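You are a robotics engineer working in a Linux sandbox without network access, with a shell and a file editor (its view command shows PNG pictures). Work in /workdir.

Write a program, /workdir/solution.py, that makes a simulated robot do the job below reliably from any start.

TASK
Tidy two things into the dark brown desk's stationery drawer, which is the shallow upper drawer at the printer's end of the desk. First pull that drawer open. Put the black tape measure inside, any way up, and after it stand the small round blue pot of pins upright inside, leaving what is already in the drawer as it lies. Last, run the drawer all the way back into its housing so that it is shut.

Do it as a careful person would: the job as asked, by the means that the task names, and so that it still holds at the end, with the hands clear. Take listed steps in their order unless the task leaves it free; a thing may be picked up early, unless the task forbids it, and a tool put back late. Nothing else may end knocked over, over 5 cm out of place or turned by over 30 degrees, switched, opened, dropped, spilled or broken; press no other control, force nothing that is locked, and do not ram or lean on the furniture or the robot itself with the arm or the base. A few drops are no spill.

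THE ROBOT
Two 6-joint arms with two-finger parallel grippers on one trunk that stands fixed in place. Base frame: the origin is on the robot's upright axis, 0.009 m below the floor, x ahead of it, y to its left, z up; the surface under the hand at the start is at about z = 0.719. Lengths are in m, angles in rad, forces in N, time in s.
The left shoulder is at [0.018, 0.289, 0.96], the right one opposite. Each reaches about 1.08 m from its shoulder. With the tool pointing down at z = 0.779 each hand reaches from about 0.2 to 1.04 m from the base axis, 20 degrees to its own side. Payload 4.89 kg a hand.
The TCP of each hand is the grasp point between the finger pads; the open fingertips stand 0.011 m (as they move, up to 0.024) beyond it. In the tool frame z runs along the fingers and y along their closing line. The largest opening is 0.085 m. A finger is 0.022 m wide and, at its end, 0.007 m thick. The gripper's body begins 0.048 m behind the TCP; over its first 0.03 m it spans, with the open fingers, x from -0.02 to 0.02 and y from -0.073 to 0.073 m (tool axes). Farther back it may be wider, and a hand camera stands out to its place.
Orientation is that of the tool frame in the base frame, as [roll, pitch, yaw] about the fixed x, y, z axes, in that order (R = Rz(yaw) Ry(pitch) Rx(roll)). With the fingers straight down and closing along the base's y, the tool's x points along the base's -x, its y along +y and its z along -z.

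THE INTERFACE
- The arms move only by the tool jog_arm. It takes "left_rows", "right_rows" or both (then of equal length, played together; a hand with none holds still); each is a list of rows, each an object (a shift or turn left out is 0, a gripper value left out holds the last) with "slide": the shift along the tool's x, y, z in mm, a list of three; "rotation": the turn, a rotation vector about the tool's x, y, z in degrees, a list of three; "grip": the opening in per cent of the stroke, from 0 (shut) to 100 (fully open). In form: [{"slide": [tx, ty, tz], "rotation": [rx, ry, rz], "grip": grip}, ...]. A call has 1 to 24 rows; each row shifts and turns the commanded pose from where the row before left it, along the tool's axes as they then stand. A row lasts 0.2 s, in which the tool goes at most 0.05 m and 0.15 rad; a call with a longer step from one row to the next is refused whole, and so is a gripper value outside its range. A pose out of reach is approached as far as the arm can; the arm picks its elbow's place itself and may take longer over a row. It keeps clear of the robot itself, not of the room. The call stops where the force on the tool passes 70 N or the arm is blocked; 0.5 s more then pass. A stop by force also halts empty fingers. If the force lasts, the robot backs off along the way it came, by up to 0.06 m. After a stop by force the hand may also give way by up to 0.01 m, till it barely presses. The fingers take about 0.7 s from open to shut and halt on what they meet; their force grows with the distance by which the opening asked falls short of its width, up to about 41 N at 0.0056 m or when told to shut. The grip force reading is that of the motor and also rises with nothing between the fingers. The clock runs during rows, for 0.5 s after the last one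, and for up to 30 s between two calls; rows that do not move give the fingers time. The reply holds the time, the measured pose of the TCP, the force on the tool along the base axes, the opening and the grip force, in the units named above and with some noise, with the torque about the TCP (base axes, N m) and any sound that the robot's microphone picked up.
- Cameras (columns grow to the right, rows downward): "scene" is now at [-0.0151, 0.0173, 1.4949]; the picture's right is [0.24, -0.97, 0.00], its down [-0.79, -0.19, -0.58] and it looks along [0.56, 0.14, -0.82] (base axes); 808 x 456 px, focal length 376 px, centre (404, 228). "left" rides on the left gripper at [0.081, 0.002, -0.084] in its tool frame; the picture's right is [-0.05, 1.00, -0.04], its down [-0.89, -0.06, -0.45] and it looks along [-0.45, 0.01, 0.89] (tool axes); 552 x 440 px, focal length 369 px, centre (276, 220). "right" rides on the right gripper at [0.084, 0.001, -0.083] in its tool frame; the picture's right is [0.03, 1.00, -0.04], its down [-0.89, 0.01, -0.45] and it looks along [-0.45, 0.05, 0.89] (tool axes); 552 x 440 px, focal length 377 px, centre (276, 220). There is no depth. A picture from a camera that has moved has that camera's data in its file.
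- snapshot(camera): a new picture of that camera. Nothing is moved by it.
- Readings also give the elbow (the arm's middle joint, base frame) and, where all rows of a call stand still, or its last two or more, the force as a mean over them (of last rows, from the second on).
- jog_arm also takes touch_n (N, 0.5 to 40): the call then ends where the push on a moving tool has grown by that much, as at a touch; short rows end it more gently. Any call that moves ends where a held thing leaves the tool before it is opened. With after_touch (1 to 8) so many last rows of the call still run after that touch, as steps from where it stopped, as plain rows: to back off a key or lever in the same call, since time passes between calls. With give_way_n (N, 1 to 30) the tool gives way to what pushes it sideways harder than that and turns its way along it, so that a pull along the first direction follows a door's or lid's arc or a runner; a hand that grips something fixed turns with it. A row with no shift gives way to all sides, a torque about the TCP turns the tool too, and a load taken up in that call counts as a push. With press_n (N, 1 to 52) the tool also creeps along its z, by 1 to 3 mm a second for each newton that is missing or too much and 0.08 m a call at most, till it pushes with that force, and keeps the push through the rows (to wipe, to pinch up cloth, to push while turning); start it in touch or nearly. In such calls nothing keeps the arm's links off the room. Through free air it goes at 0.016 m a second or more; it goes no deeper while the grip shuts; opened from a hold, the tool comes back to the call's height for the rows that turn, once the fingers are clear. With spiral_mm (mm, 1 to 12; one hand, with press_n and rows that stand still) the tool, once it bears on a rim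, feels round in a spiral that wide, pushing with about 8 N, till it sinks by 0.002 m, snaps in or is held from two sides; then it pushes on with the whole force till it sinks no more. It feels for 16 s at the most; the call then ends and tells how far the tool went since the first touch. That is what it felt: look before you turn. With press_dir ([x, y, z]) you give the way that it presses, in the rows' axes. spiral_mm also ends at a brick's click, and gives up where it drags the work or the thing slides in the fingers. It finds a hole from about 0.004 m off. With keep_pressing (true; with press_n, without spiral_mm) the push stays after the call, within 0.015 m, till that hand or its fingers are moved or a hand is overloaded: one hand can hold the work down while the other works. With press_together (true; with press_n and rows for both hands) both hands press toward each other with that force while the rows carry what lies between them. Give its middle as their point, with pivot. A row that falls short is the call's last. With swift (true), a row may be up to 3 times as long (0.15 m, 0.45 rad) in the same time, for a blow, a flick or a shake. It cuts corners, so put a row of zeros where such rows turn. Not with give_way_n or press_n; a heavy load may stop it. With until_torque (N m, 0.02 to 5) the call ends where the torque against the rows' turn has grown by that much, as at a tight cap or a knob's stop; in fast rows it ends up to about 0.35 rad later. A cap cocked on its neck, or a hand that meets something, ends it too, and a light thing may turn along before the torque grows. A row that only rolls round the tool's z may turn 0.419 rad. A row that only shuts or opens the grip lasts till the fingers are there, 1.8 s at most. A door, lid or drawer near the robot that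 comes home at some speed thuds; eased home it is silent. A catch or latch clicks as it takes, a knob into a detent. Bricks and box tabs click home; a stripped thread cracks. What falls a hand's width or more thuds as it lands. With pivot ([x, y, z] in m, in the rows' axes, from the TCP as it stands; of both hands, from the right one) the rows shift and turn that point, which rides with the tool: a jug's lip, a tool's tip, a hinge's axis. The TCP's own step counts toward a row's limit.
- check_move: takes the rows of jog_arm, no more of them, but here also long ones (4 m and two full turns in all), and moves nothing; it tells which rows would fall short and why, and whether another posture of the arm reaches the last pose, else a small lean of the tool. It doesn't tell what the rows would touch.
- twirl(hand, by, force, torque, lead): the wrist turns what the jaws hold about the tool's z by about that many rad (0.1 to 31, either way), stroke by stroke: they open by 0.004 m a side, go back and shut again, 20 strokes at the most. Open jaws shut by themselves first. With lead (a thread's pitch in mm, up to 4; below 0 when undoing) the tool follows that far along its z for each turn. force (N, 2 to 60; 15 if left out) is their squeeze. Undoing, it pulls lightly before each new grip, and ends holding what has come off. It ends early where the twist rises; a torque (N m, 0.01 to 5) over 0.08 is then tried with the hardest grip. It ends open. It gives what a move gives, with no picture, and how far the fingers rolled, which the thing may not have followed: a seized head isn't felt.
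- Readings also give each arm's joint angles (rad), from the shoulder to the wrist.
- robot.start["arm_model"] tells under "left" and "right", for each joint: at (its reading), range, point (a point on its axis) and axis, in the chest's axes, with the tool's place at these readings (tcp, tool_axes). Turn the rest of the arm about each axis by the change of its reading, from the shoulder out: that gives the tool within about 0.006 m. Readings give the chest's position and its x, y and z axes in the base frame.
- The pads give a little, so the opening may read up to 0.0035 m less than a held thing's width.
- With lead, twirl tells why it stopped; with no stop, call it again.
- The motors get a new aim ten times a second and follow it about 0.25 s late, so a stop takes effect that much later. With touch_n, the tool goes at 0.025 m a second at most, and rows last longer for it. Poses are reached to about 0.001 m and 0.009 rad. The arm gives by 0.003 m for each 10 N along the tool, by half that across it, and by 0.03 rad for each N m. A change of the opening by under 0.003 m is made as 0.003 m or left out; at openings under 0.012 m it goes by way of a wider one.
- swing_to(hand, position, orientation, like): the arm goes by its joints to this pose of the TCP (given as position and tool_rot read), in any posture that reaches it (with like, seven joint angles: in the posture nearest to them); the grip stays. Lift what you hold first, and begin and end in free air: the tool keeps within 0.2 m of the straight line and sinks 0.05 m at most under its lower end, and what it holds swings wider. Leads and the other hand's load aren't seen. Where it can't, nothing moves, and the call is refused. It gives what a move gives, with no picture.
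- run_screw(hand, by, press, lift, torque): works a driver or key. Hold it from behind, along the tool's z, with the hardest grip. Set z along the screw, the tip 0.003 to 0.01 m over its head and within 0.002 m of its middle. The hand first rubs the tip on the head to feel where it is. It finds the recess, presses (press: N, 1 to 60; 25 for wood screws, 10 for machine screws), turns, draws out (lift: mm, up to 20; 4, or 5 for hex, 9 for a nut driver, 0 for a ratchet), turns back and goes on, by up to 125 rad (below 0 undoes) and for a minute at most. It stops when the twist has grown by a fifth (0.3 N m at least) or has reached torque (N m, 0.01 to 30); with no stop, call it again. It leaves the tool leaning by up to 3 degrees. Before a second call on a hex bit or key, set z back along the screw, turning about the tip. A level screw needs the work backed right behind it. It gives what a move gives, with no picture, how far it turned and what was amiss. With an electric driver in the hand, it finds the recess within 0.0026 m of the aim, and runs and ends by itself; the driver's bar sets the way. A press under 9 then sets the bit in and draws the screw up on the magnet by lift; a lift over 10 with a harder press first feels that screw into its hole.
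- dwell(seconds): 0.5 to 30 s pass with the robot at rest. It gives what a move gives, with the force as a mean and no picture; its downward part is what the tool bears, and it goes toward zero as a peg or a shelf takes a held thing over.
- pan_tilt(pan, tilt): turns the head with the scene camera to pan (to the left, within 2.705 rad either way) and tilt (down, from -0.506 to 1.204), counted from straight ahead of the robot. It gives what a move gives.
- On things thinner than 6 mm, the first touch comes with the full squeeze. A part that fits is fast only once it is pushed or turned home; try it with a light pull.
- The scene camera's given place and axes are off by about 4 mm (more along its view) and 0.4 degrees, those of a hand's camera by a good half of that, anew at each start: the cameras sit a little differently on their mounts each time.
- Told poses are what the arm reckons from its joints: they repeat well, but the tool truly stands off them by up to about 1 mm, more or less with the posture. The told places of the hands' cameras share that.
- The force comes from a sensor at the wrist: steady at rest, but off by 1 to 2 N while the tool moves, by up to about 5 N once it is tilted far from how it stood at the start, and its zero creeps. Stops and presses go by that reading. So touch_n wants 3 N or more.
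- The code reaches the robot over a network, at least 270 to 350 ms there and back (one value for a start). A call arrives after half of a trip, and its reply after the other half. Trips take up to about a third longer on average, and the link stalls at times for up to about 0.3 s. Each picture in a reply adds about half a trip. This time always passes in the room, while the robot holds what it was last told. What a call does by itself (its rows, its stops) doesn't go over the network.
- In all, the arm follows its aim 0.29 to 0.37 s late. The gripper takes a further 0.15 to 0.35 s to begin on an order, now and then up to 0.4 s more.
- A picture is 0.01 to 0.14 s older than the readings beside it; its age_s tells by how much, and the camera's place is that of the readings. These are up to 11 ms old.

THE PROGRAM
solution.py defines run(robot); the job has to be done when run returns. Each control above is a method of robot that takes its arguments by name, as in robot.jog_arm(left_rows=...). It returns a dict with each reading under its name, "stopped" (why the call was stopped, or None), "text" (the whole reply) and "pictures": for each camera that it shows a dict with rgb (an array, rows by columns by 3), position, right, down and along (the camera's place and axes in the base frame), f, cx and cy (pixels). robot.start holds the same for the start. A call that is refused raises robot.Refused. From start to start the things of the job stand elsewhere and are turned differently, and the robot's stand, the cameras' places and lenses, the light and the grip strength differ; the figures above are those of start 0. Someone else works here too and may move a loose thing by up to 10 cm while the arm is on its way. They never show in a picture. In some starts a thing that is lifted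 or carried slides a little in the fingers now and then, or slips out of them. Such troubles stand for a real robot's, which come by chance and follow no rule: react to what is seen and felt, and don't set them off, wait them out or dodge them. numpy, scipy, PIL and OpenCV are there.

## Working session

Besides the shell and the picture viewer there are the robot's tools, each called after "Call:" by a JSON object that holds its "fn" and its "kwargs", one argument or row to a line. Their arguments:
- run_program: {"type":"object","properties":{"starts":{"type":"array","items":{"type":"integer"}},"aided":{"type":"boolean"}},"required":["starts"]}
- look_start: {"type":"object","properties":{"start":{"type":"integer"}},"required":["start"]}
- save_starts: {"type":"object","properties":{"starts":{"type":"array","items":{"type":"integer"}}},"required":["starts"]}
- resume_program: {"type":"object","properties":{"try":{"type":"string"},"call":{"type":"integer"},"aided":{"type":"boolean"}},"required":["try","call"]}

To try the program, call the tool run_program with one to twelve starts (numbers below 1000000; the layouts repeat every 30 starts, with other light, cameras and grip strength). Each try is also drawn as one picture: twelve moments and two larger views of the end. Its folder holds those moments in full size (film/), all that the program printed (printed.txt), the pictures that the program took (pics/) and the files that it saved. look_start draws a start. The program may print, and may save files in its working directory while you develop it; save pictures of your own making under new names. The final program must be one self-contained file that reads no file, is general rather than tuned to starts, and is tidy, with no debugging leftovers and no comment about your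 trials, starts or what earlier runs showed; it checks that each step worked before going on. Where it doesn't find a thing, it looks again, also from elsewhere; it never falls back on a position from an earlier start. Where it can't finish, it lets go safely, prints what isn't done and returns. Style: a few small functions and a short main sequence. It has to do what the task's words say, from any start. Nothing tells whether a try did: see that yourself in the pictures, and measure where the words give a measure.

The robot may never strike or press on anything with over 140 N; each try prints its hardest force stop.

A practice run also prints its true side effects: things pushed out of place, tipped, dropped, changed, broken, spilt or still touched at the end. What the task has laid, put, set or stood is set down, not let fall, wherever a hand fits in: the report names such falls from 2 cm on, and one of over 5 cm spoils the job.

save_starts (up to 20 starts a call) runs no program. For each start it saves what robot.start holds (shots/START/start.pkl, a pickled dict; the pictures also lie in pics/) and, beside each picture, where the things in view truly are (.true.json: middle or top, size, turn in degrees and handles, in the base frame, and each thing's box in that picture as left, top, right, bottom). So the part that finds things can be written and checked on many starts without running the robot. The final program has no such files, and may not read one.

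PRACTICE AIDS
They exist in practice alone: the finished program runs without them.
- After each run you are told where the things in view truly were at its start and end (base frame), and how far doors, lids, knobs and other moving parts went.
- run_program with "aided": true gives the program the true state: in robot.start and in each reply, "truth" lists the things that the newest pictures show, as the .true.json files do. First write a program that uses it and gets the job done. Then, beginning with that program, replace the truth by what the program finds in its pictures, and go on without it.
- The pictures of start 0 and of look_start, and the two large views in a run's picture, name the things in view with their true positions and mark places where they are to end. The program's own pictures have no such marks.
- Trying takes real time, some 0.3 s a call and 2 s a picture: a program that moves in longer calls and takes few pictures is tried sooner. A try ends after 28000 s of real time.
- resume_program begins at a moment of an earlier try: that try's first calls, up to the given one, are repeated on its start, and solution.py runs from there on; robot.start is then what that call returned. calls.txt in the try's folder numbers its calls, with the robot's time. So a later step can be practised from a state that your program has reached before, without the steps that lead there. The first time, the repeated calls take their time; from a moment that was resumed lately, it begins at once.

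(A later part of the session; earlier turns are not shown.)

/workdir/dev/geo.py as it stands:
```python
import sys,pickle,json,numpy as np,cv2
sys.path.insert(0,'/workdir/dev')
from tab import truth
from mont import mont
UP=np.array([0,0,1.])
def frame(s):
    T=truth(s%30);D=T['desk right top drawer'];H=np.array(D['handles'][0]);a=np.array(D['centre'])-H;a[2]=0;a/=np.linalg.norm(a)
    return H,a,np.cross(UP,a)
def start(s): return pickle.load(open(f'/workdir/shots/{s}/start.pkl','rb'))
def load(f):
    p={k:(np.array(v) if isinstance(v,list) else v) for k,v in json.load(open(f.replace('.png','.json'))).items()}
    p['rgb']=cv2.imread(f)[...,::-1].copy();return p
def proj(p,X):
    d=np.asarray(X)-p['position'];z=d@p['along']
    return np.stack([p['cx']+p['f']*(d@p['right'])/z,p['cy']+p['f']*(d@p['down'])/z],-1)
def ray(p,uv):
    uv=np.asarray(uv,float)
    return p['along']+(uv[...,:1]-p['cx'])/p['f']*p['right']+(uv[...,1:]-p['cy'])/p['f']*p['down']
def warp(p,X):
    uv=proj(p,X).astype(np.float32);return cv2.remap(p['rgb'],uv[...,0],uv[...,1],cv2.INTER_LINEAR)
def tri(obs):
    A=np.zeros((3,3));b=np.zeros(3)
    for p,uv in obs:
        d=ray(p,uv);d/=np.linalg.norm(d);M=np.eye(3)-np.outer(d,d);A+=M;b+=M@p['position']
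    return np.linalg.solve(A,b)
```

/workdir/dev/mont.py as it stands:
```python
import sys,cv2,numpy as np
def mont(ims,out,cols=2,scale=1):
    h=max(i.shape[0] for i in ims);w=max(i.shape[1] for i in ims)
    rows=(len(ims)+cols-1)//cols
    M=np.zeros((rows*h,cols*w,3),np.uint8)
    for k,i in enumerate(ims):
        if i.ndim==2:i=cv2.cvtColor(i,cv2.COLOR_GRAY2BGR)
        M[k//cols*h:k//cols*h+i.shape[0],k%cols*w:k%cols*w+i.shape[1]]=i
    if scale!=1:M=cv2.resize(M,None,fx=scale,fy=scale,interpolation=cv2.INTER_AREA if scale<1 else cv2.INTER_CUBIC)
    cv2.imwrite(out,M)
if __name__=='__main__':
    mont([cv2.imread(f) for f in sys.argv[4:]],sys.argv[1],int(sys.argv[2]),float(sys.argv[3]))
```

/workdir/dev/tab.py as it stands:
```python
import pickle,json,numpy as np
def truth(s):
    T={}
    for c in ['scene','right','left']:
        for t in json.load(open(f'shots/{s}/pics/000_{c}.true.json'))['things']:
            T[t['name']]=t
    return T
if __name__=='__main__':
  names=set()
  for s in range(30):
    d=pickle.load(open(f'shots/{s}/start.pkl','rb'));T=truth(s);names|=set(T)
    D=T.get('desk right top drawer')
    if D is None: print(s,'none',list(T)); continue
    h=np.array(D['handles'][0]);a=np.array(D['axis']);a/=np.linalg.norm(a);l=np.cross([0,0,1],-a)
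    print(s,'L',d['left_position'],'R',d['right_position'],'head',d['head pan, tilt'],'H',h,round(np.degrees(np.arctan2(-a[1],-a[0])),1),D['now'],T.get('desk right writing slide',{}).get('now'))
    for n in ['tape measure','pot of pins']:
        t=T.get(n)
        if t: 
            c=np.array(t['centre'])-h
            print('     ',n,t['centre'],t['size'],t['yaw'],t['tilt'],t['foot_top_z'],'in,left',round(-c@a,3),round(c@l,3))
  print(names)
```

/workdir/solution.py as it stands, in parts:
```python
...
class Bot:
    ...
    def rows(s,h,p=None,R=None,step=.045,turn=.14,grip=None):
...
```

View /workdir/pics/a.png

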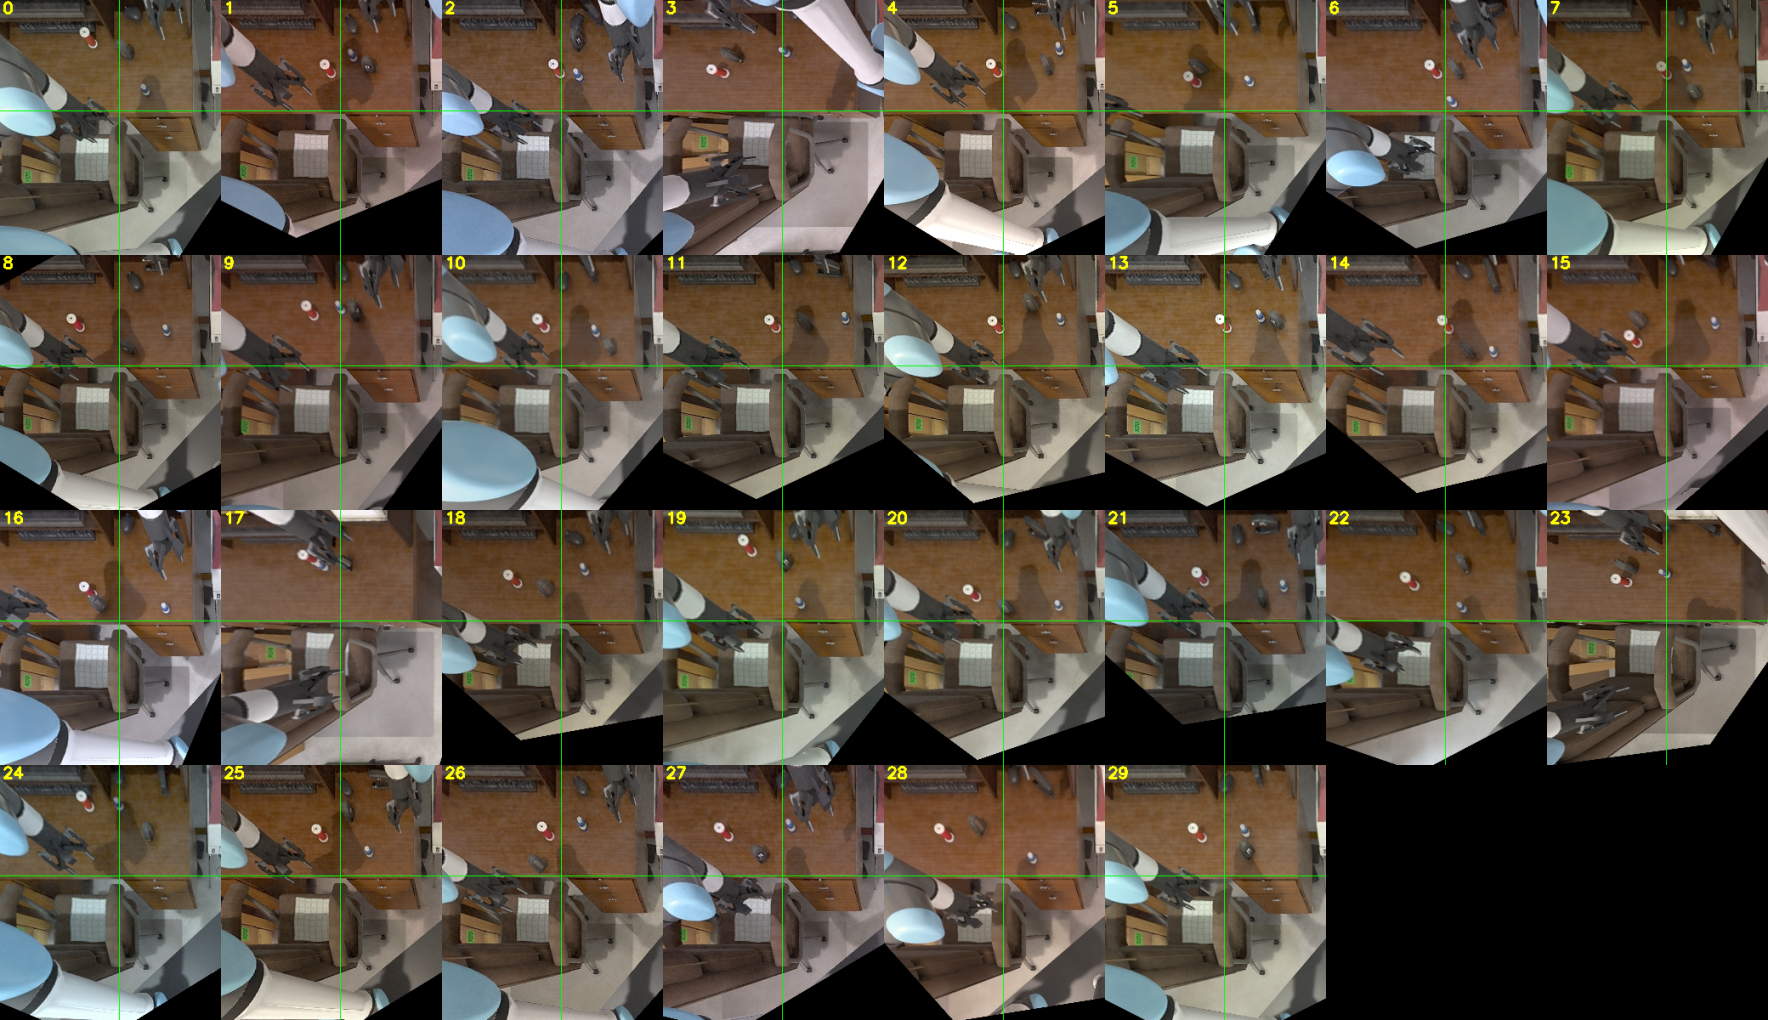

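Call:
{"fn": "run_program", "kwargs": {
  "starts": [0],
  "aided": true
}}

```text
start 0: the program ran to its end; ended at 41 s after 22 calls; force stops 0; side effects: none; picture: runs/006_start0/film.png
truly, at the start (base frame, m): desk right top drawer middle [0.863, -0.277, 0.566], slid to 0.0 (shut 0.0, open 0.38); tape measure middle [1.047, -0.24, 0.753], turned 27.0 degrees; pot of pins middle [0.809, -0.174, 0.742], turned -60.0 degrees; desk right writing slide middle [0.884, -0.297, 0.67], slid to 0.0 (shut 0.0, open 0.3); copy holder middle [1.019, -0.551, 1.023], turned -133.0 degrees
truly, at the end (base frame, m): desk right top drawer middle [0.61, -0.043, 0.566], slid to 0.3439 (shut 0.0, open 0.38); inside of the desk right top drawer top [0.651, -0.081, 0.54], turned -133.0 degrees; pot of pins middle [0.809, -0.174, 0.742], turned -60.0 degrees; usb stick middle [0.573, -0.024, 0.545], turned -104.0 degrees; eraser middle [0.515, 0.036, 0.546], turned 177.0 degrees; calculator middle [0.628, 0.082, 0.55], turned -126.0 degrees; sticky notes middle [0.46, -0.047, 0.545], turned -107.0 degrees; magnifying glass middle [0.637, -0.153, 0.549], turned -107.0 degrees; ruler middle [0.784, -0.203, 0.542], turned -138.0 degrees
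truly, parts that move: desk right top drawer slides from 0 (shut) to 380 (open) mm: 0 at the start, 0 to 343.9 on the way, 343.9 at the end; desk right writing slide slides from 0 (shut) to 300 (open) mm: 0 at the start, 0 to 0 on the way, 0 at the end; desk right file drawer slides from 0 (shut) to 400 (open) mm: 0 at the start, 0 to 0 on the way, 0 at the end
148] F [-0.7, -0.1, 1.4] w 0.0852 0.0 q [0.466, 1.161, 0.0, 1.567, 3.016, 2.222, 1.115] t 15.7 None []
grip 0 0.0696 41.0 F [1.4, 2.3, 1.2] None
move right [ 0.6465 -0.0765  0.6152] -> [0.6509, -0.0805, 0.616] F [10.3, -7.4, 2.8] w 0.0696 41.0 q [0.548, 1.141, 0.0, 1.599, 2.979, 2.248, 1.213] t 20.3 None []
move right [ 0.607  -0.0396  0.616 ] -> [0.6065, -0.0396, 0.6171] F [11.0, -5.8, 2.3] w 0.0699 41.0 q [0.641, 1.121, 0.0, 1.616, 2.901, 2.267, 1.333] t 22.7 None []
move right [0.5626 0.0013 0.6171] -> [0.5623, 0.0016, 0.6164] F [6.5, -11.2, 4.2] w 0.0699 40.6 q [0.735, 1.108, 0.0, 1.607, 2.789, 2.281, 1.464] t 25.1 None []
move right [0.5184 0.0425 0.6164] -> [0.5188, 0.042, 0.6159] F [8.4, -9.3, 2.5] w 0.0699 41.0 q [0.826, 1.103, 0.0, 1.585, 2.684, 2.283, 1.585] t 27.4 None []
move right [0.4749 0.0829 0.6159] -> [0.4749, 0.0832, 0.616] F [6.7, -9.4, 2.7] w 0.0699 40.6 q [0.918, 1.105, 0.0, 1.536, 2.553, 2.283, 1.71] t 29.8 None []
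move right [0.431  0.1241 0.616 ] -> [0.4313, 0.1234, 0.6168] F [12.5, -8.6, 3.7] w 0.0696 40.6 q [1.007, 1.114, 0.0, 1.47, 2.421, 2.274, 1.826] t 32.2 None []
grip 100 0.0852 0.2 F [-0.5, 0.1, 0.7] None
move right [0.4116 0.1417 0.6474] -> [0.4075, 0.145, 0.6473] F [-0.1, 0.5, 1.1] w 0.0852 0.1 q [1.047, 1.059, 0.0, 1.456, 2.325, 2.255, 1.874] t 36.3 None []
move right [0.4116 0.1417 0.7474] -> [0.411, 0.1416, 0.7472] F [-1.2, -0.1, 0.4] w 0.0852 0.0 q [1.04, 0.874, 0.0, 1.501, 2.192, 2.255, 1.866] t 37.8 None []
move right [ 0.5696 -0.0051  0.859 ] -> [0.5687, -0.0043, 0.861] F [-1.3, -0.4, -0.1] w 0.0852 0.1 q [0.412, 0.553, 0.0, 1.599, 2.077, 1.391, 1.155] t 40.3 None []
desk right top drawer [-0.115 -0.    -0.043] None None 0.3439
tape measure [0.339 0.154 0.144] [0.072, 0.032, 0.067] 27.0 None
pot of pins [0.12  0.04  0.133] [0.04, 0.04, 0.045] -60.0 None
desk right writing slide [0.259 0.001 0.061] None None 0.0
copy holder [ 0.531 -0.093  0.414] [0.225, 0.152, 0.278] -133.0 None
desk right file drawer [ 0.217  0.001 -0.268] None None 0.0
inside of the desk right top drawer [-0.059 -0.    -0.069] [0.358, 0.482] -133.0 None
usb stick [-0.155 -0.011 -0.064] [0.058, 0.018, 0.009] -104.0 None
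eraser [-0.238 -0.007 -0.063] [0.062, 0.022, 0.012] 177.0 None
calculator [-0.187  0.104 -0.059] [0.1, 0.145, 0.02] -126.0 None
sticky notes [-0.222 -0.105 -0.064] [0.076, 0.076, 0.01] -107.0 None
magnifying glass [-0.02  -0.062 -0.06 ] [0.19, 0.083, 0.018] -107.0 None
ruler [ 0.122  0.001 -0.067] [0.312, 0.034, 0.003] -138.0 None
```

```bash
cd /workdir; ls runs/006_start0/pics/*.png; python3 dev/mont.py pics/a.png 2 1 $(ls runs/006_start0/pics/*_scene.png | sed -n 2p) shots/17/pics/000_scene.png shots/23/pics/000_scene.png shots/27/pics/000_scene.png
```

```text
runs/006_start0/pics/000_left.png
runs/006_start0/pics/000_right.png
runs/006_start0/pics/000_scene.png
runs/006_start0/pics/003_scene.png
runs/006_start0/pics/006_right.png
runs/006_start0/pics/020_right.png
runs/006_start0/pics/026_right.png
runs/006_start0/pics/027_scene.png
```

View /workdir/pics/a.png

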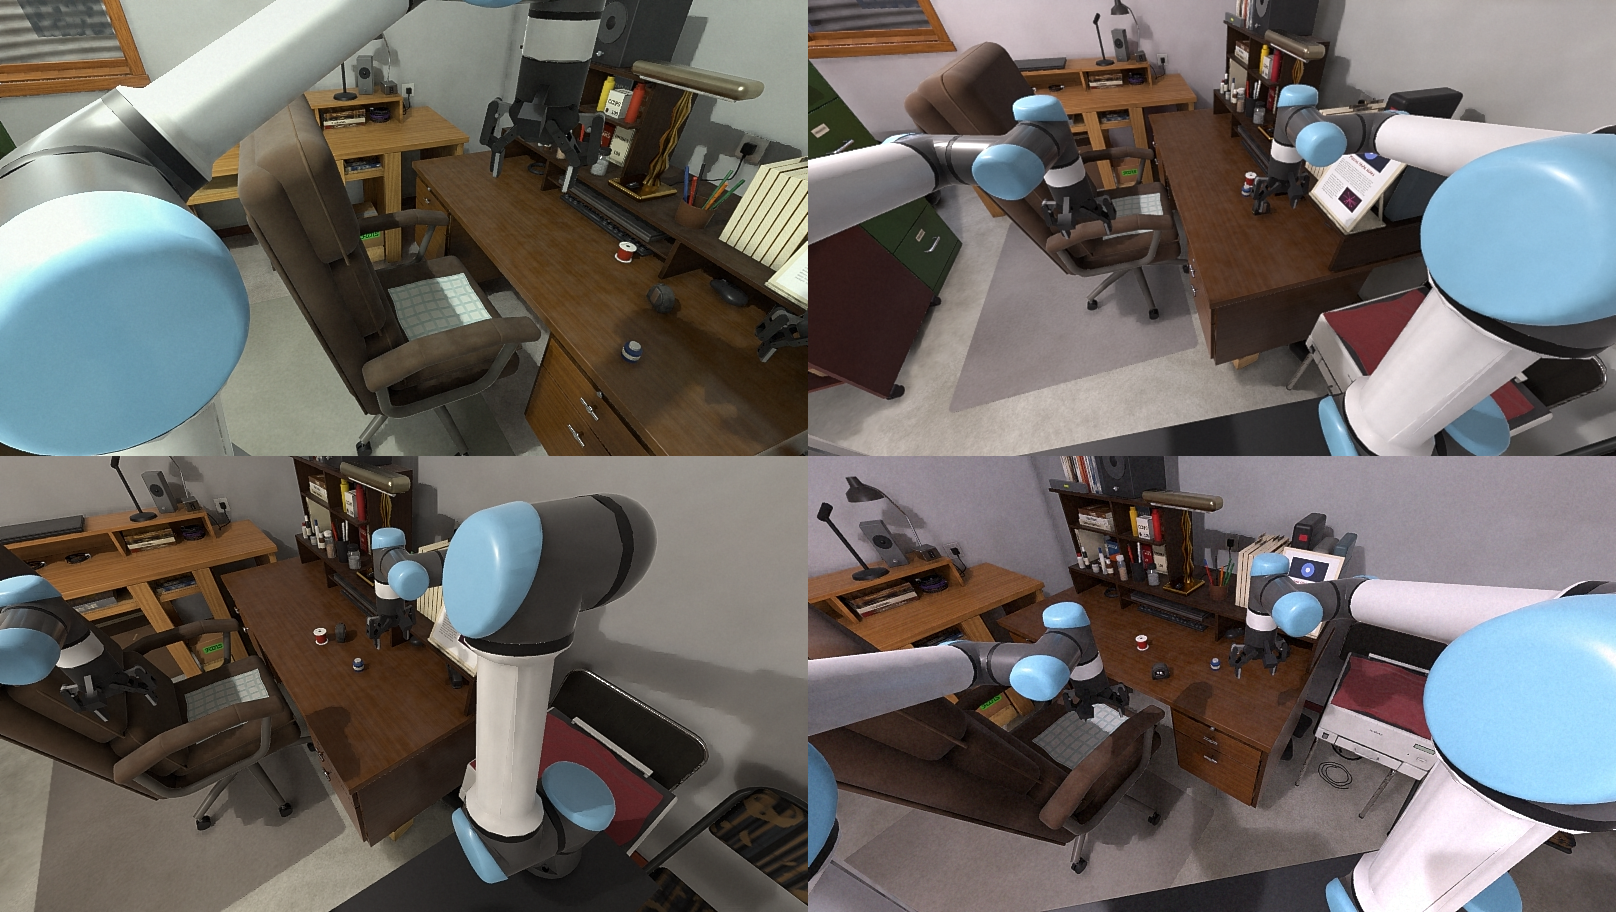

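```bash
cd /workdir; python3 - <<'E'
import sys; sys.path.insert(0,'dev')
from geo import *
np.set_printoptions(precision=3,suppress=True)
def ind(p,s):
    H,a,l=frame(s);M=np.array([a,l,UP]);q=dict(p);q['position']=M@(p['position']-H)
    for k in('right','down','along'):q[k]=M@p[k]
    return q
A=ind(load('runs/006_start0/pics/003_scene.png'),0);B=ind(start(17)['pictures']['scene'],17);C=ind(start(23)['pictures']['scene'],23);D=ind(start(27)['pictures']['scene'],27)
print('lamp right end',tri([(A,(757,90)),(B,(1318-808,52)),(C,(402,484-456)),(D,(1220-808,503-456))]))
print('lamp left end',tri([(A,(636,66)),(B,(1270-808,34)),(C,(345,467-456)),(D,(1145-808,495-456))]))
print('chair top right',tri([(A,(255,170)),(B,(922-808,92))]))
print('armrest front',tri([(A,(530,330)),(C,(290,705-456)),(D,(1155-808,710-456))]))
print('armrest back',tri([(A,(372,372)),(C,(122,770-456)),(D,(1053-808,818-456)),(B,(1052-808,240))]))
print('desk corner',tri([(B,(1211-808,305)),(C,(357,793-456)),(D,(1281-808,757-456))]))
print('desk far corner',tri([(A,(414,158)),(B,(1149-808,115)),(C,(222,571-456))]))
print('hutch foot',[ (lambda d:p['position']+d*(.11-p['position'][2])/d[2])(ray(p,uv)) for p,uv in [(B,(1330-808,270)),(A,(660,274))]])
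for s in range(30):
    H,a,l=frame(s);M=np.array([a,l,UP]);d=start(s)
    print(s,'L',M@(d['left_position']-H),'Lw1',M@(np.array(d['arm_model']['left']['point'][4])+[0,0,.96]-H),'R',M@(d['right_position']-H),'Lbase',(M@(np.array([.06,.42,.96])-H))[:2],'Rbase',(M@(np.array([.06,-.42,.96])-H))[:2])
# hand pics
P=ind(load('runs/005_start0/pics/005_right.png'),0);Q=ind(load('runs/005_start0/pics/007_right.png'),0);S=ind(load('runs/005_start0/pics/011_right.png'),0);Z=ind(start(0)['pictures']['right'],0)
print('bar',tri([(P,(257,202.5)),(Q,(801-552,218.5)),(S,(1351-1104,327))]),'lower',tri([(P,(258,155.5)),(Q,(805-552,25)),(S,(1356-1104,23))]))
print('corner',tri([(P,(51,263)),(Z,(327,-3))]))
E
```

```text
lamp right end [0.535 0.282 0.669]
lamp left end [0.52  0.642 0.663]
chair top right [-0.683  0.333  0.618]
armrest front [-0.     0.268  0.001]
armrest back [-0.513  0.215  0.087]
desk corner [ 0.004 -0.259  0.117]
desk far corner [0.016 1.386 0.091]
hutch foot [array([ 0.438, -0.213,  0.11 ]), array([0.447, 0.248, 0.11 ])]
0 L [-0.274  0.08   0.372] Lw1 [-0.418  0.153  0.614] R [ 0.124 -0.197  0.382] Lbase [-0.833 -0.033] Rbase [-0.263 -0.65 ]
1 L [-0.168  0.152  0.401] Lw1 [-0.309  0.231  0.643] R [ 0.156 -0.165  0.386] Lbase [-0.834  0.022] Rbase [-0.274 -0.604]
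2 L [-0.268  0.15   0.338] Lw1 [-0.42   0.205  0.581] R [-0.019 -0.266  0.353] Lbase [-0.898 -0.085] Rbase [-0.248 -0.617]
3 L [-0.267 -0.044  0.442] Lw1 [-0.421 -0.094  0.684] R [0.287 0.008 0.419] Lbase [-0.612 -0.585] Rbase [ 0.223 -0.494]
4 L [-0.112  0.15   0.34 ] Lw1 [-0.257  0.223  0.582] R [ 0.103 -0.278  0.396] Lbase [-0.787 -0.016] Rbase [-0.256 -0.667]
5 L [-0.212  0.296  0.423] Lw1 [-0.374  0.297  0.665] R [ 0.171 -0.098  0.41 ] Lbase [-0.71  -0.111] Rbase [-0.053 -0.634]
6 L [-0.38   0.099  0.333] Lw1 [-0.534  0.147  0.575] R [ 0.017 -0.183  0.38 ] Lbase [-0.904 -0.096] Rbase [-0.255 -0.629]
7 L [-0.204  0.174  0.375] Lw1 [-0.354  0.235  0.617] R [ 0.105 -0.194  0.364] Lbase [-0.776  0.001] Rbase [-0.224 -0.632]
8 L [-0.181  0.194  0.344] Lw1 [-0.33   0.257  0.586] R [ 0.185 -0.19   0.4  ] Lbase [-0.818 -0.004] Rbase [-0.205 -0.578]
9 L [-0.284  0.129  0.439] Lw1 [-0.432  0.195  0.681] R [ 0.017 -0.182  0.431] Lbase [-0.873 -0.032] Rbase [-0.222 -0.562]
10 L [-0.163  0.124  0.342] Lw1 [-0.308  0.195  0.584] R [ 0.169 -0.164  0.423] Lbase [-0.852 -0.061] Rbase [-0.211 -0.604]
11 L [-0.241  0.113  0.432] Lw1 [-0.39   0.176  0.674] R [ 0.215 -0.221  0.397] Lbase [-0.793 -0.036] Rbase [-0.182 -0.613]
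12 L [-0.172  0.085  0.338] Lw1 [-0.317  0.157  0.58 ] R [ 0.096 -0.218  0.4  ] Lbase [-0.785 -0.059] Rbase [-0.191 -0.653]
13 L [-0.297  0.045  0.435] Lw1 [-0.442  0.115  0.677] R [ 0.077 -0.292  0.434] Lbase [-0.866 -0.086] Rbase [-0.265 -0.672]
14 L [-0.22   0.139  0.436] Lw1 [-0.369  0.203  0.678] R [ 0.169 -0.26   0.436] Lbase [-0.805 -0.026] Rbase [-0.272 -0.676]
15 L [-0.228  0.123  0.433] Lw1 [-0.375  0.19   0.675] R [ 0.223 -0.103  0.407] Lbase [-0.773 -0.006] Rbase [-0.194 -0.614]
16 L [-0.241  0.219  0.432] Lw1 [-0.4    0.248  0.674] R [ 0.016 -0.217  0.393] Lbase [-0.81  -0.104] Rbase [-0.188 -0.668]
17 L [-0.272 -0.161  0.439] Lw1 [-0.423 -0.218  0.681] R [ 0.212 -0.172  0.421] Lbase [-0.549 -0.598] Rbase [ 0.285 -0.693]
18 L [-0.303  0.155  0.366] Lw1 [-0.455  0.209  0.608] R [ 0.076 -0.23   0.429] Lbase [-0.822 -0.017] Rbase [-0.205 -0.586]
19 L [-0.307  0.091  0.404] Lw1 [-0.455  0.154  0.646] R [ 0.03  -0.192  0.416] Lbase [-0.818 -0.038] Rbase [-0.265 -0.671]
20 L [-0.231  0.106  0.405] Lw1 [-0.379  0.172  0.647] R [ 0.114 -0.238  0.333] Lbase [-0.791 -0.037] Rbase [-0.181 -0.615]
21 L [-0.204  0.093  0.384] Lw1 [-0.34   0.18   0.626] R [ 0.102 -0.312  0.354] Lbase [-0.784  0.037] Rbase [-0.266 -0.624]
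22 L [-0.351  0.094  0.395] Lw1 [-0.507  0.136  0.637] R [ 0.169 -0.19   0.425] Lbase [-0.827 -0.094] Rbase [-0.215 -0.67 ]
23 L [-0.345  0.085  0.384] Lw1 [-0.483  0.001  0.626] R [ 0.291 -0.02   0.368] Lbase [-0.556 -0.542] Rbase [ 0.281 -0.611]
24 L [-0.118  0.166  0.36 ] Lw1 [-0.261  0.241  0.602] R [ 0.269 -0.258  0.399] Lbase [-0.771  0.019] Rbase [-0.203 -0.6  ]
25 L [-0.154  0.198  0.354] Lw1 [-0.302  0.262  0.596] R [ 0.065 -0.241  0.342] Lbase [-0.767  0.021] Rbase [-0.23  -0.626]
26 L [-0.295  0.179  0.358] Lw1 [-0.453  0.217  0.6  ] R [ 0.093 -0.254  0.341] Lbase [-0.883 -0.113] Rbase [-0.238 -0.652]
27 L [-0.296  0.146  0.352] Lw1 [-0.444  0.211  0.594] R [-0.005 -0.142  0.413] Lbase [-0.806  0.024] Rbase [-0.266 -0.619]
28 L [-0.329  0.103  0.342] Lw1 [-0.474  0.175  0.584] R [ 0.226 -0.121  0.381] Lbase [-0.774  0.039] Rbase [-0.226 -0.597]
29 L [-0.271  0.12   0.334] Lw1 [-0.422  0.176  0.576] R [ 0.17  -0.247  0.43 ] Lbase [-0.897 -0.108] Rbase [-0.259 -0.654]
bar [-0.004 -0.003 -0.   ] lower [-0.005 -0.002 -0.13 ]
corner [ 0.006 -0.232  0.107]
```

```bash
cd /workdir; cat > dev/motion.py <<'E'
import cv2
import numpy as np
from scipy import ndimage, optimize
from scipy.spatial import cKDTree
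from scipy.spatial.transform import Rotation

UP = np.array([0.0, 0.0, 1.0])
STROKE = 0.085
UPPER_ARM, FOREARM, WRIST_SIDE, WRIST_LINK, HAND = 0.425, 0.392, 0.134, 0.1, 0.242
CAMERA, CAMERA_PITCH = np.array([0.083, 0.0, -0.084]), 0.465

HANDLE = np.array([-0.010, 0.229, -0.110])
TRAVEL, FLOOR = 0.365, -0.179
INSIDE = np.array([[0.045, 0.05], [0.52, 0.408]])
FURNITURE = [((0.0, 0.0, -0.7), (0.8, 1.62, 0.0)),
             ((0.44, 0.0, 0.13), (0.8, 1.62, 0.47)),
             ((0.44, 0.45, 0.13), (0.8, 1.62, 0.9)),
             ((-0.55, 0.43, -0.7), (0.0, 1.1, 0.0)),
             ((-0.8, 0.47, -0.7), (-0.45, 1.05, 0.55))]


class Failed(Exception):
    """A step could not be done."""


def unit(v):
    return v / np.linalg.norm(v, axis=-1, keepdims=True)


def dot(a, b):
    return np.sum(a * b, axis=-1)


def about_z(angle):
    return Rotation.from_euler("z", angle).as_matrix()


def grid(*axes):
    """All combinations of the given values, one to a row."""
    return np.stack(np.meshgrid(*axes, indexing="ij"), -1).reshape(-1, len(axes)).astype(float)


def shifted(pose, x=0.0, y=0.0, z=0.0):
    return pose + np.array([x, y, z, 0.0, 0.0])


def tool_axes(pose):
    """The tool's x, y and z axes, as columns, for one pose or many."""
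    yaw, lean = pose[..., 3], pose[..., 4:5]
    ahead = np.stack([np.cos(yaw), np.sin(yaw), np.zeros_like(yaw)], -1)
    y, z = np.cross(UP, ahead), np.sin(lean) * ahead - np.cos(lean) * UP
    return np.stack([np.cross(y, z), y, z], -1)


def posture(shoulder, pose):
    """Elbow and wrist points, the reach to spare, and the angles of the first and last joints."""
    axes = tool_axes(pose)
    x, z = axes[..., 0], axes[..., 2]
    wrist = pose[..., :3] - HAND * z - shoulder
    radius = np.maximum(np.hypot(wrist[..., 0], wrist[..., 1]), WRIST_SIDE)
    swing = np.arctan2(wrist[..., 1], wrist[..., 0]) - np.arcsin(WRIST_SIDE / radius)
    side = np.stack([-np.sin(swing), np.cos(swing), np.zeros_like(swing)], -1)
    link = unit(np.cross(z, side))
    knuckle = wrist - WRIST_LINK * link
    end = knuckle - WRIST_SIDE * side
    span = np.linalg.norm(end, axis=-1, keepdims=True)
    along = np.minimum((span**2 + UPPER_ARM**2 - FOREARM**2) / (2 * span), UPPER_ARM)
    elbow = along * unit(end) + np.sqrt(UPPER_ARM**2 - along**2) * np.cross(unit(end), side)
    roll = np.arctan2(dot(np.cross(link, -x), z), dot(link, -x))
    spare = np.minimum(UPPER_ARM + FOREARM - span[..., 0], span[..., 0] - 0.25)
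    return shoulder + np.stack([elbow, end - 0.02 * side, knuckle, wrist], -2), spare, swing, roll


def unwound(shoulder, pose):
    """The same poses, with the yaw counted so that the last joint stays in its range between them."""
    _, _, swing, roll = posture(shoulder, pose)
    pose = np.array(pose, float)
    pose[..., 3] += 2 * np.pi * np.round((swing - roll - pose[..., 3]) / (2 * np.pi))
    return pose


def arm_balls(shoulder, poses, opening):
    """Middles and radii of balls that cover the fingers, the hand, its camera and the forearm."""
    half = opening / 2
    finger = [(half + 0.002, 0.006, 0.011), (half + 0.008, -0.018, 0.013),
              (half + 0.018, -0.042, 0.017), (0.052, -0.078, 0.02)]
    balls = np.array([(0, s * y, z, r) for y, z, r in finger for s in (1, -1)]
                     + [(0, 0, z, 0.041) for z in (-0.11, -0.15, -0.2)]
                     + [(*CAMERA, 0.028), (0.065, 0, -0.115, 0.03)])
    hand = poses[:, None, :3] + np.einsum("nij,kj->nki", tool_axes(poses), balls[:, :3])
    chain = posture(shoulder, poses)[0]
    links = [chain[:, i] + t * (chain[:, i + 1] - chain[:, i])
             for i, count in enumerate((7, 3, 2)) for t in np.arange(1, count + 1) / count]
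    return np.concatenate([hand, np.stack(links, 1)], 1), np.r_[balls[:, 3], [0.045] * len(links)]


def gap(points, boxes, clutter):
    """Distance of points from the nearest box or piece of clutter, given as (ground points, top)."""
    nearest = np.full(points.shape[:-1], 0.2)
    for low, high in boxes:
        outside = np.maximum(np.maximum(low - points, points - high), 0)
        nearest = np.minimum(nearest, np.linalg.norm(outside, axis=-1))
    for ground, top in clutter:
        aside = cKDTree(ground).query(points[..., :2], distance_upper_bound=0.12)[0]
        nearest = np.minimum(nearest, np.hypot(aside, np.maximum(points[..., 2] - top, 0)))
    return nearest


def clearance(shoulder, poses, opening, boxes, clutter=()):
    """How much room the arm has at each pose; below zero where it collides or cannot reach."""
    middles, radii = arm_balls(shoulder, poses, opening)
    _, spare, _, roll = posture(shoulder, poses)
    room = (gap(middles, boxes, clutter) - radii).min(1)
    return np.where(np.abs(roll) < 2.98, np.minimum(room, spare - 0.002), -1.0)


class Picture:
    """A hand camera picture with the camera's place in the working frame."""

    def __init__(self, data, origin, axes):
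        self.rgb = data["rgb"]
        self.eye = (np.array(data["position"]) - origin) @ axes
        self.axes = np.array([data["right"], data["down"], data["along"]]) @ axes
        self.focal, self.centre = data["f"], np.array([data["cx"], data["cy"]]) - 0.5

    def project(self, points):
        seen = (points - self.eye) @ self.axes.T
        return self.centre + self.focal * seen[..., :2] / np.maximum(seen[..., 2:], 1e-3)

    def ray(self, pixels):
        return unit((pixels - self.centre) / self.focal @ self.axes[:2] + self.axes[2])

    def on_level(self, pixels, height):
        ray = self.ray(pixels)
        return self.eye + ray * (height - self.eye[2]) / np.minimum(ray[..., 2:], -1e-3)


class Arm:
    """The right arm, read and moved in a working frame."""

    def __init__(self, robot):
        self.robot, self.state = robot, dict(robot.start)
        self.origin, self.axes = np.zeros(3), np.eye(3)

    def reframe(self, origin, yaw=0.0):
        """Move the working frame to an origin and yaw given in the present one."""
        self.origin, self.axes = self.origin + self.axes @ origin, self.axes @ about_z(yaw)

    @property
    def shoulder(self):
        place = np.add(self.robot.start["arm_model"]["right"]["point"][0], self.state["chest position"])
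        return (place - self.origin) @ self.axes

    @property
    def opening(self):
        return self.state["right_gripper_width"]

    @property
    def rotation(self):
        return self.axes.T @ Rotation.from_euler("xyz", self.state["right_tool_rot"]).as_matrix()

    @property
    def pose(self):
        x, y, z = self.rotation.T
        place = (np.array(self.state["right_position"]) - self.origin) @ self.axes
        return unwound(self.shoulder, np.r_[place, np.arctan2(-y[0], y[1]), np.arctan2(-x[2], -z[2])])

    @property
    def force(self):
        return np.array(self.state["right_contact_force"]) @ self.axes

    def jog(self, rows, **options):
        """Play rows; returns why they stopped, or None."""
        for first in range(0, len(rows), 24):
            self.state.update(self.robot.jog_arm(right_rows=rows[first:first + 24], **options))
            if self.state["stopped"]:
                break
        return self.state["stopped"]

    def move(self, goal, speed=0.2, **options):
        """Go straight to a pose, easing in and out; returns why it stopped, or None."""
        start = self.pose
        change = unwound(self.shoulder, goal) - start
        steps = max(np.linalg.norm(change[:3]) / (0.2 * speed), np.linalg.norm(change[3:]) / 0.12)
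        share = np.linspace(0, 1, int(1.5 * steps) + 2)[:, None]
        path = start + change * share**2 * (3 - 2 * share)
        turns = [self.rotation, *tool_axes(path[1:])]
        return self.jog([{"slide": (1000 * shift[:3] @ before).tolist(),
                          "rotation": Rotation.from_matrix(before.T @ after).as_rotvec(degrees=True).tolist()}
                         for shift, before, after in zip(np.diff(path, axis=0), turns, turns[1:])], **options)

    def grip(self, width):
        self.jog([{"grip": float(np.clip(100 * width / STROKE, 0, 100))}])

    def look(self):
        return Picture(self.robot.snapshot(camera="right")["pictures"]["right"], self.origin, self.axes)


def park_left(robot):
    """Draw the idle left hand up and in toward its shoulder, out of the right arm's way."""
    place = np.array(robot.start["left_position"])
    shoulder = np.add(robot.start["arm_model"]["left"]["point"][0], robot.start["chest position"])
    shift = shoulder + 0.38 * unit((place - shoulder) * [1, 1, 0]) + 0.47 * UP - place
    slide = Rotation.from_euler("xyz", robot.start["left_tool_rot"]).inv().apply(shift)
    if robot.jog_arm(left_rows=[{"slide": (1000 * slide / 20).tolist()}] * 20)["stopped"]:
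        raise Failed("the left arm is blocked")


def view(target, distance, yaw, slant):
    """Poses whose camera looks at a target from a distance, slanted from straight down toward yaw."""
    distance, yaw, slant = np.broadcast_arrays(distance, yaw, slant)
    pose = np.zeros(yaw.shape + (5,))
    pose[..., 3], pose[..., 4] = yaw, slant
    eye = target - distance[..., None] * tool_axes(pose)[..., 2]
    pose[..., 4] -= CAMERA_PITCH
    pose[..., :3] = eye - tool_axes(pose) @ CAMERA
    return pose


def way_clearance(arm, start, goals, boxes, clutter=()):
    """The least room on the straight ways from one pose to each of many."""
    change = unwound(arm.shoulder, goals) - start
    return np.min([clearance(arm.shoulder, start + share * change, STROKE, boxes, clutter)
                   for share in np.linspace(0.2, 1, 5)], 0)


def look_down_at(arm, target, distance):
    """Take a picture of a place from as nearly above it as the arm has room for."""
    slant, yaw = grid(np.arange(-0.8, 0.81, 0.1), np.arange(0, 6.28, np.pi / 12)).T
    poses = unwound(arm.shoulder, view(np.array(target), distance, yaw, slant))
    room = way_clearance(arm, arm.pose, poses, FURNITURE)
    cost = np.abs(slant) + 0.08 * np.abs(poses[:, 3] - arm.pose[3]) + 100 * np.maximum(0.025 - room, 0)
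    arm.move(poses[np.argmin(cost + 100 * np.maximum(0.11 - poses[:, 2], 0))])
    return arm.look()
E
cat > dev/spy.py <<'E'


class Spy:
    def __init__(s, robot):
        s._r = robot; s.start = robot.start; s.Refused = robot.Refused; s.truth = {}; s.shots = []; s.tag = ''
        s._take(robot.start)
    def _take(s, rep):
        for t in rep.get('truth') or []: s.truth[t['name']] = t
    def __getattr__(s, n):
        f = getattr(s._r, n)
        def g(**k):
            import sys
            rep = f(**k); s._take(rep)
            fr = sys._getframe(1); names = []
            while fr and fr.f_code.co_name not in ('run', 'main'):
                if fr.f_code.co_name not in ('jog', 'look'): names.append(fr.f_code.co_name)
                fr = fr.f_back
            who = '<'.join(names[:3])
            if n == 'snapshot':
                p = rep['pictures'][k['camera']]
                s.shots.append(dict(tag=s.tag, who=who, position=[float(v) for v in p['position']], truth=dict(s.truth)))
                import json; json.dump(s.shots, open('shots.json', 'w'))
                print('  snap', len(s.shots), who, s.tag)
            elif 'right_position' in rep:
                extra = {a: b for a, b in rep.items() if not a.startswith(('left', 'right', 'chest', 'head', 'text', 'time', 'truth', 'pictures', 'stopped'))}
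                print(f"  {rep['time_s']} {who} {len(k.get('right_rows', []))} p{rep['right_position']} F{rep['right_contact_force']} w{rep['right_gripper_width']} g{rep['right_grasp_force']} q6 {rep['right_joint angles'][6]} q3 {rep['right_joint angles'][3]}", rep['stopped'] or '', extra or '')
            return rep
        return g
E
cat dev/motion.py dev/spy.py - > solution.py <<'E'

def run(robot):
    np.set_printoptions(precision=4,suppress=True)
    robot=Spy(robot); arm=Arm(robot)
    park_left(robot)
    D=robot.truth['desk right top drawer']; H=np.array(D['handles'][0]); a=np.array(D['centre'])-H; yaw=np.arctan2(a[1],a[0])
    arm.reframe(np.array([0,0,.712]))
    p=arm.pose
    robot.tag='corner0'; arm.move(view(np.array([p[0]-.05,p[1]+.1,0]),.52,0.,-.1)); arm.look()
    arm.reframe(H-about_z(yaw)@(HANDLE+[.004,.002,0])-arm.origin,yaw)
    robot.tag='corner1'; look_down_at(arm,(.1,.12,0),.45); print(arm.pose,posture(arm.shoulder,arm.pose)[1:])
    robot.tag='survey'
    for t in [(.2,.2,0),(.2,.55,0)]:
        look_down_at(arm,t,.45); print(arm.pose,posture(arm.shoulder,arm.pose)[1:])
    for n in ['tape measure','pot of pins']:
        robot.tag=n
        c=(np.array(robot.truth[n]['centre'])-arm.origin)@arm.axes
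        look_down_at(arm,c,.25); print(arm.pose,posture(arm.shoulder,arm.pose)[1:])
    robot.tag='handle'
    v=view(HANDLE,.36,0.,.45)
    arm.move(shifted(v,z=.05)); arm.look()
    arm.move(view(HANDLE,.22,0.,1.2)); arm.look()
    g=np.r_[HANDLE,0,.8]; g[:3]-=.004*tool_axes(g)[:,2]
    arm.move(g,touch_n=5); arm.grip(0)
    p0=arm.pose
    arm.move(shifted(p0,x=-.37),speed=.12,give_way_n=6); p1=arm.pose; print(p1-p0)
    arm.grip(STROKE)
    arm.move(shifted(arm.pose,x=-.015,z=.06))
    arm.move(shifted(arm.pose,x=.05,z=.16))
    robot.tag='drawer'
    arm.move(view(np.array([-.13,.229,FLOOR]),.42,0.,.15)); arm.look()
    arm.move(view(np.array([-.06,.229,FLOOR]),.36,0.,.45)); arm.look()
    for n,t in robot.truth.items():
        if n in('eraser','usb stick','calculator','sticky notes','magnifying glass','ruler','wire spool'):print(n,((np.array(t['centre'])-arm.origin)@arm.axes).round(3),round(t['yaw']-np.degrees(yaw)))
    arm.move(shifted(p1,x=.02,z=.2)); arm.move(shifted(p1,x=-.015,z=.06)); arm.move(p1,touch_n=5); arm.grip(0)
    arm.move(shifted(p0,x=-.015),speed=.12,give_way_n=6); print(arm.pose-p0,arm.force)
    for i in range(14):
        arm.move(shifted(arm.pose,x=.003),speed=.02); print(arm.pose-p0,arm.force)
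        if arm.force[0]<-30:break
    arm.grip(STROKE); print(arm.pose-p0,arm.force)
    arm.move(shifted(p0,x=-.08,z=.08))
E
```

```text
(no output)
```

Call:
{"fn": "run_program", "kwargs": {
  "starts": [17],
  "aided": true
}}

```text
start 17: the program ran to its end; ended at 101 s after 49 calls; force stops 0; side effects: none; picture: runs/007_start17/film.png
truly, at the start (base frame, m): desk right top drawer middle [0.742, -0.286, 0.563], slid to 0.0 (shut 0.0, open 0.38); tape measure middle [0.9, -0.38, 0.75], turned 96.0 degrees; pot of pins middle [1.037, -0.35, 0.739], turned -175.0 degrees; copy holder middle [0.682, -0.597, 1.02], turned -174.0 degrees; desk right writing slide middle [0.745, -0.316, 0.667], slid to 0.0 (shut 0.0, open 0.3)
truly, at the end (base frame, m): desk right top drawer middle [0.742, -0.286, 0.563], slid to 0.0 (shut 0.0, open 0.38); tape measure middle [0.9, -0.38, 0.75], turned 96.0 degrees; pot of pins middle [1.037, -0.35, 0.739], turned -175.0 degrees; desk right writing slide middle [0.745, -0.316, 0.667], slid to 0.0 (shut 0.0, open 0.3)
truly, parts that move: desk right top drawer slides from 0 (shut) to 380 (open) mm: 0 at the start, 0 to 112.5 on the way, 0 at the end; desk right writing slide slides from 0 (shut) to 300 (open) mm: 0 at the start, 0 to 0 on the way, 0 at the end; stapler arm turns from 0 (shut) to 9 (open) degrees: -0 at the start, -0 to -0 on the way, -0 at the end; desk right file drawer slides from 0 (shut) to 400 (open) mm: 0 at the start, 0 to 0 on the way, 0 at the end
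 -0.6, 2.4] w0.0853 g0.0 q6 2.297 q3 0.028  
  77.9 grip 1 p[0.703, 0.0606, 0.6105] F[3.6, 0.9, 2.7] w0.0695 g37.0 q6 2.3 q3 0.066  
  80.2 move 7 p[0.7133, -0.0312, 0.6104] F[-0.1, 10.6, 1.5] w0.0695 g36.8 q6 2.183 q3 0.771  
[-0.0192  0.0005  0.0004 -0.0077 -0.003 ] [-10.5431   1.1016   1.5   ]
  81.5 move 2 p[0.7136, -0.0339, 0.6101] F[-0.7, 8.9, 1.8] w0.0695 g36.3 q6 2.176 q3 0.785  
[-0.0165  0.0005  0.0001 -0.004  -0.002 ] [-8.922   0.3129  1.8   ]
  82.8 move 2 p[0.714, -0.0376, 0.6099] F[0.8, 10.1, 2.1] w0.0695 g36.6 q6 2.175 q3 0.792  
[-0.0127  0.0004 -0.0001 -0.0036  0.003 ] [-9.9443  1.9392  2.1   ]
  84.2 move 2 p[0.7141, -0.0409, 0.6098] F[2.4, 11.1, 1.8] w0.0695 g36.9 q6 2.162 q3 0.81  
[-0.0094  0.0002 -0.0002  0.0011 -0.001 ] [-10.7566   3.6422   1.8   ]
  85.5 move 2 p[0.7146, -0.0432, 0.6094] F[-2.0, 9.2, 1.4] w0.0695 g36.7 q6 2.159 q3 0.812  
[-0.0071  0.0004 -0.0006 -0.0009 -0.001 ] [-9.3674 -0.9448  1.4   ]
  86.9 move 2 p[0.715, -0.047, 0.6092] F[3.3, 10.0, -0.8] w0.0695 g36.5 q6 2.147 q3 0.831  
[-0.0033  0.0004 -0.0008  0.0022 -0.003 ] [-9.5617  4.4118 -0.8   ]
  88.2 move 2 p[0.7152, -0.0497, 0.6089] F[2.1, 10.2, 1.0] w0.0695 g36.3 q6 2.14 q3 0.85  
[-0.0006  0.0003 -0.0011  0.0077 -0.005 ] [-9.8964  3.2421  1.    ]
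  89.5 move 2 p[0.7155, -0.0528, 0.6085] F[1.1, 10.7, 2.0] w0.0695 g36.3 q6 2.135 q3 0.864  
[ 0.0025  0.0002 -0.0015  0.0104 -0.004 ] [-10.5065   2.3052   2.    ]
  90.8 move 2 p[0.7158, -0.0555, 0.6084] F[3.4, 11.6, -1.2] w0.0695 g36.7 q6 2.131 q3 0.874  
[ 0.0053  0.0002 -0.0016  0.0098 -0.004 ] [-11.1401   4.6924  -1.2   ]
  92.1 move 2 p[0.716, -0.056, 0.6083] F[1.7, 16.7, -0.1] w0.0695 g36.1 q6 2.129 q3 0.878  
[ 0.0058  0.0003 -0.0017  0.0098 -0.006 ] [-16.3999   3.5812  -0.1   ]
  93.3 move 2 p[0.716, -0.0564, 0.6082] F[1.7, 25.2, -2.3] w0.0695 g36.6 q6 2.131 q3 0.878  
[ 0.0062  0.0003 -0.0018  0.0088 -0.006 ] [-24.8451   4.5442  -2.3   ]
  94.7 move 2 p[0.7162, -0.0579, 0.6087] F[3.6, 29.9, -5.1] w0.0695 g37.2 q6 2.131 q3 0.883  
[ 0.0077  0.0003 -0.0013  0.0048 -0.008 ] [-29.2996   6.9645  -5.1   ]
  96.0 move 2 p[0.7162, -0.0582, 0.6088] F[2.4, 37.8, -4.0] w0.0695 g36.3 q6 2.136 q3 0.881  
[ 0.008   0.0003 -0.0012 -0.0013 -0.01  ] [-37.2847   6.6673  -4.    ]
  98.7 grip 1 p[0.7162, -0.0581, 0.6089] F[-1.0, -0.8, 1.5] w0.085 g0.1 q6 2.136 q3 0.88  
[ 0.0079  0.0003 -0.0011 -0.0021 -0.012 ] [ 0.6815 -1.0842  1.5   ]
  100.7 move 5 p[0.7079, 0.0165, 0.6899] F[-0.7, -1.2, 1.0] w0.0853 g0.0 q6 2.243 q3 0.604
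```

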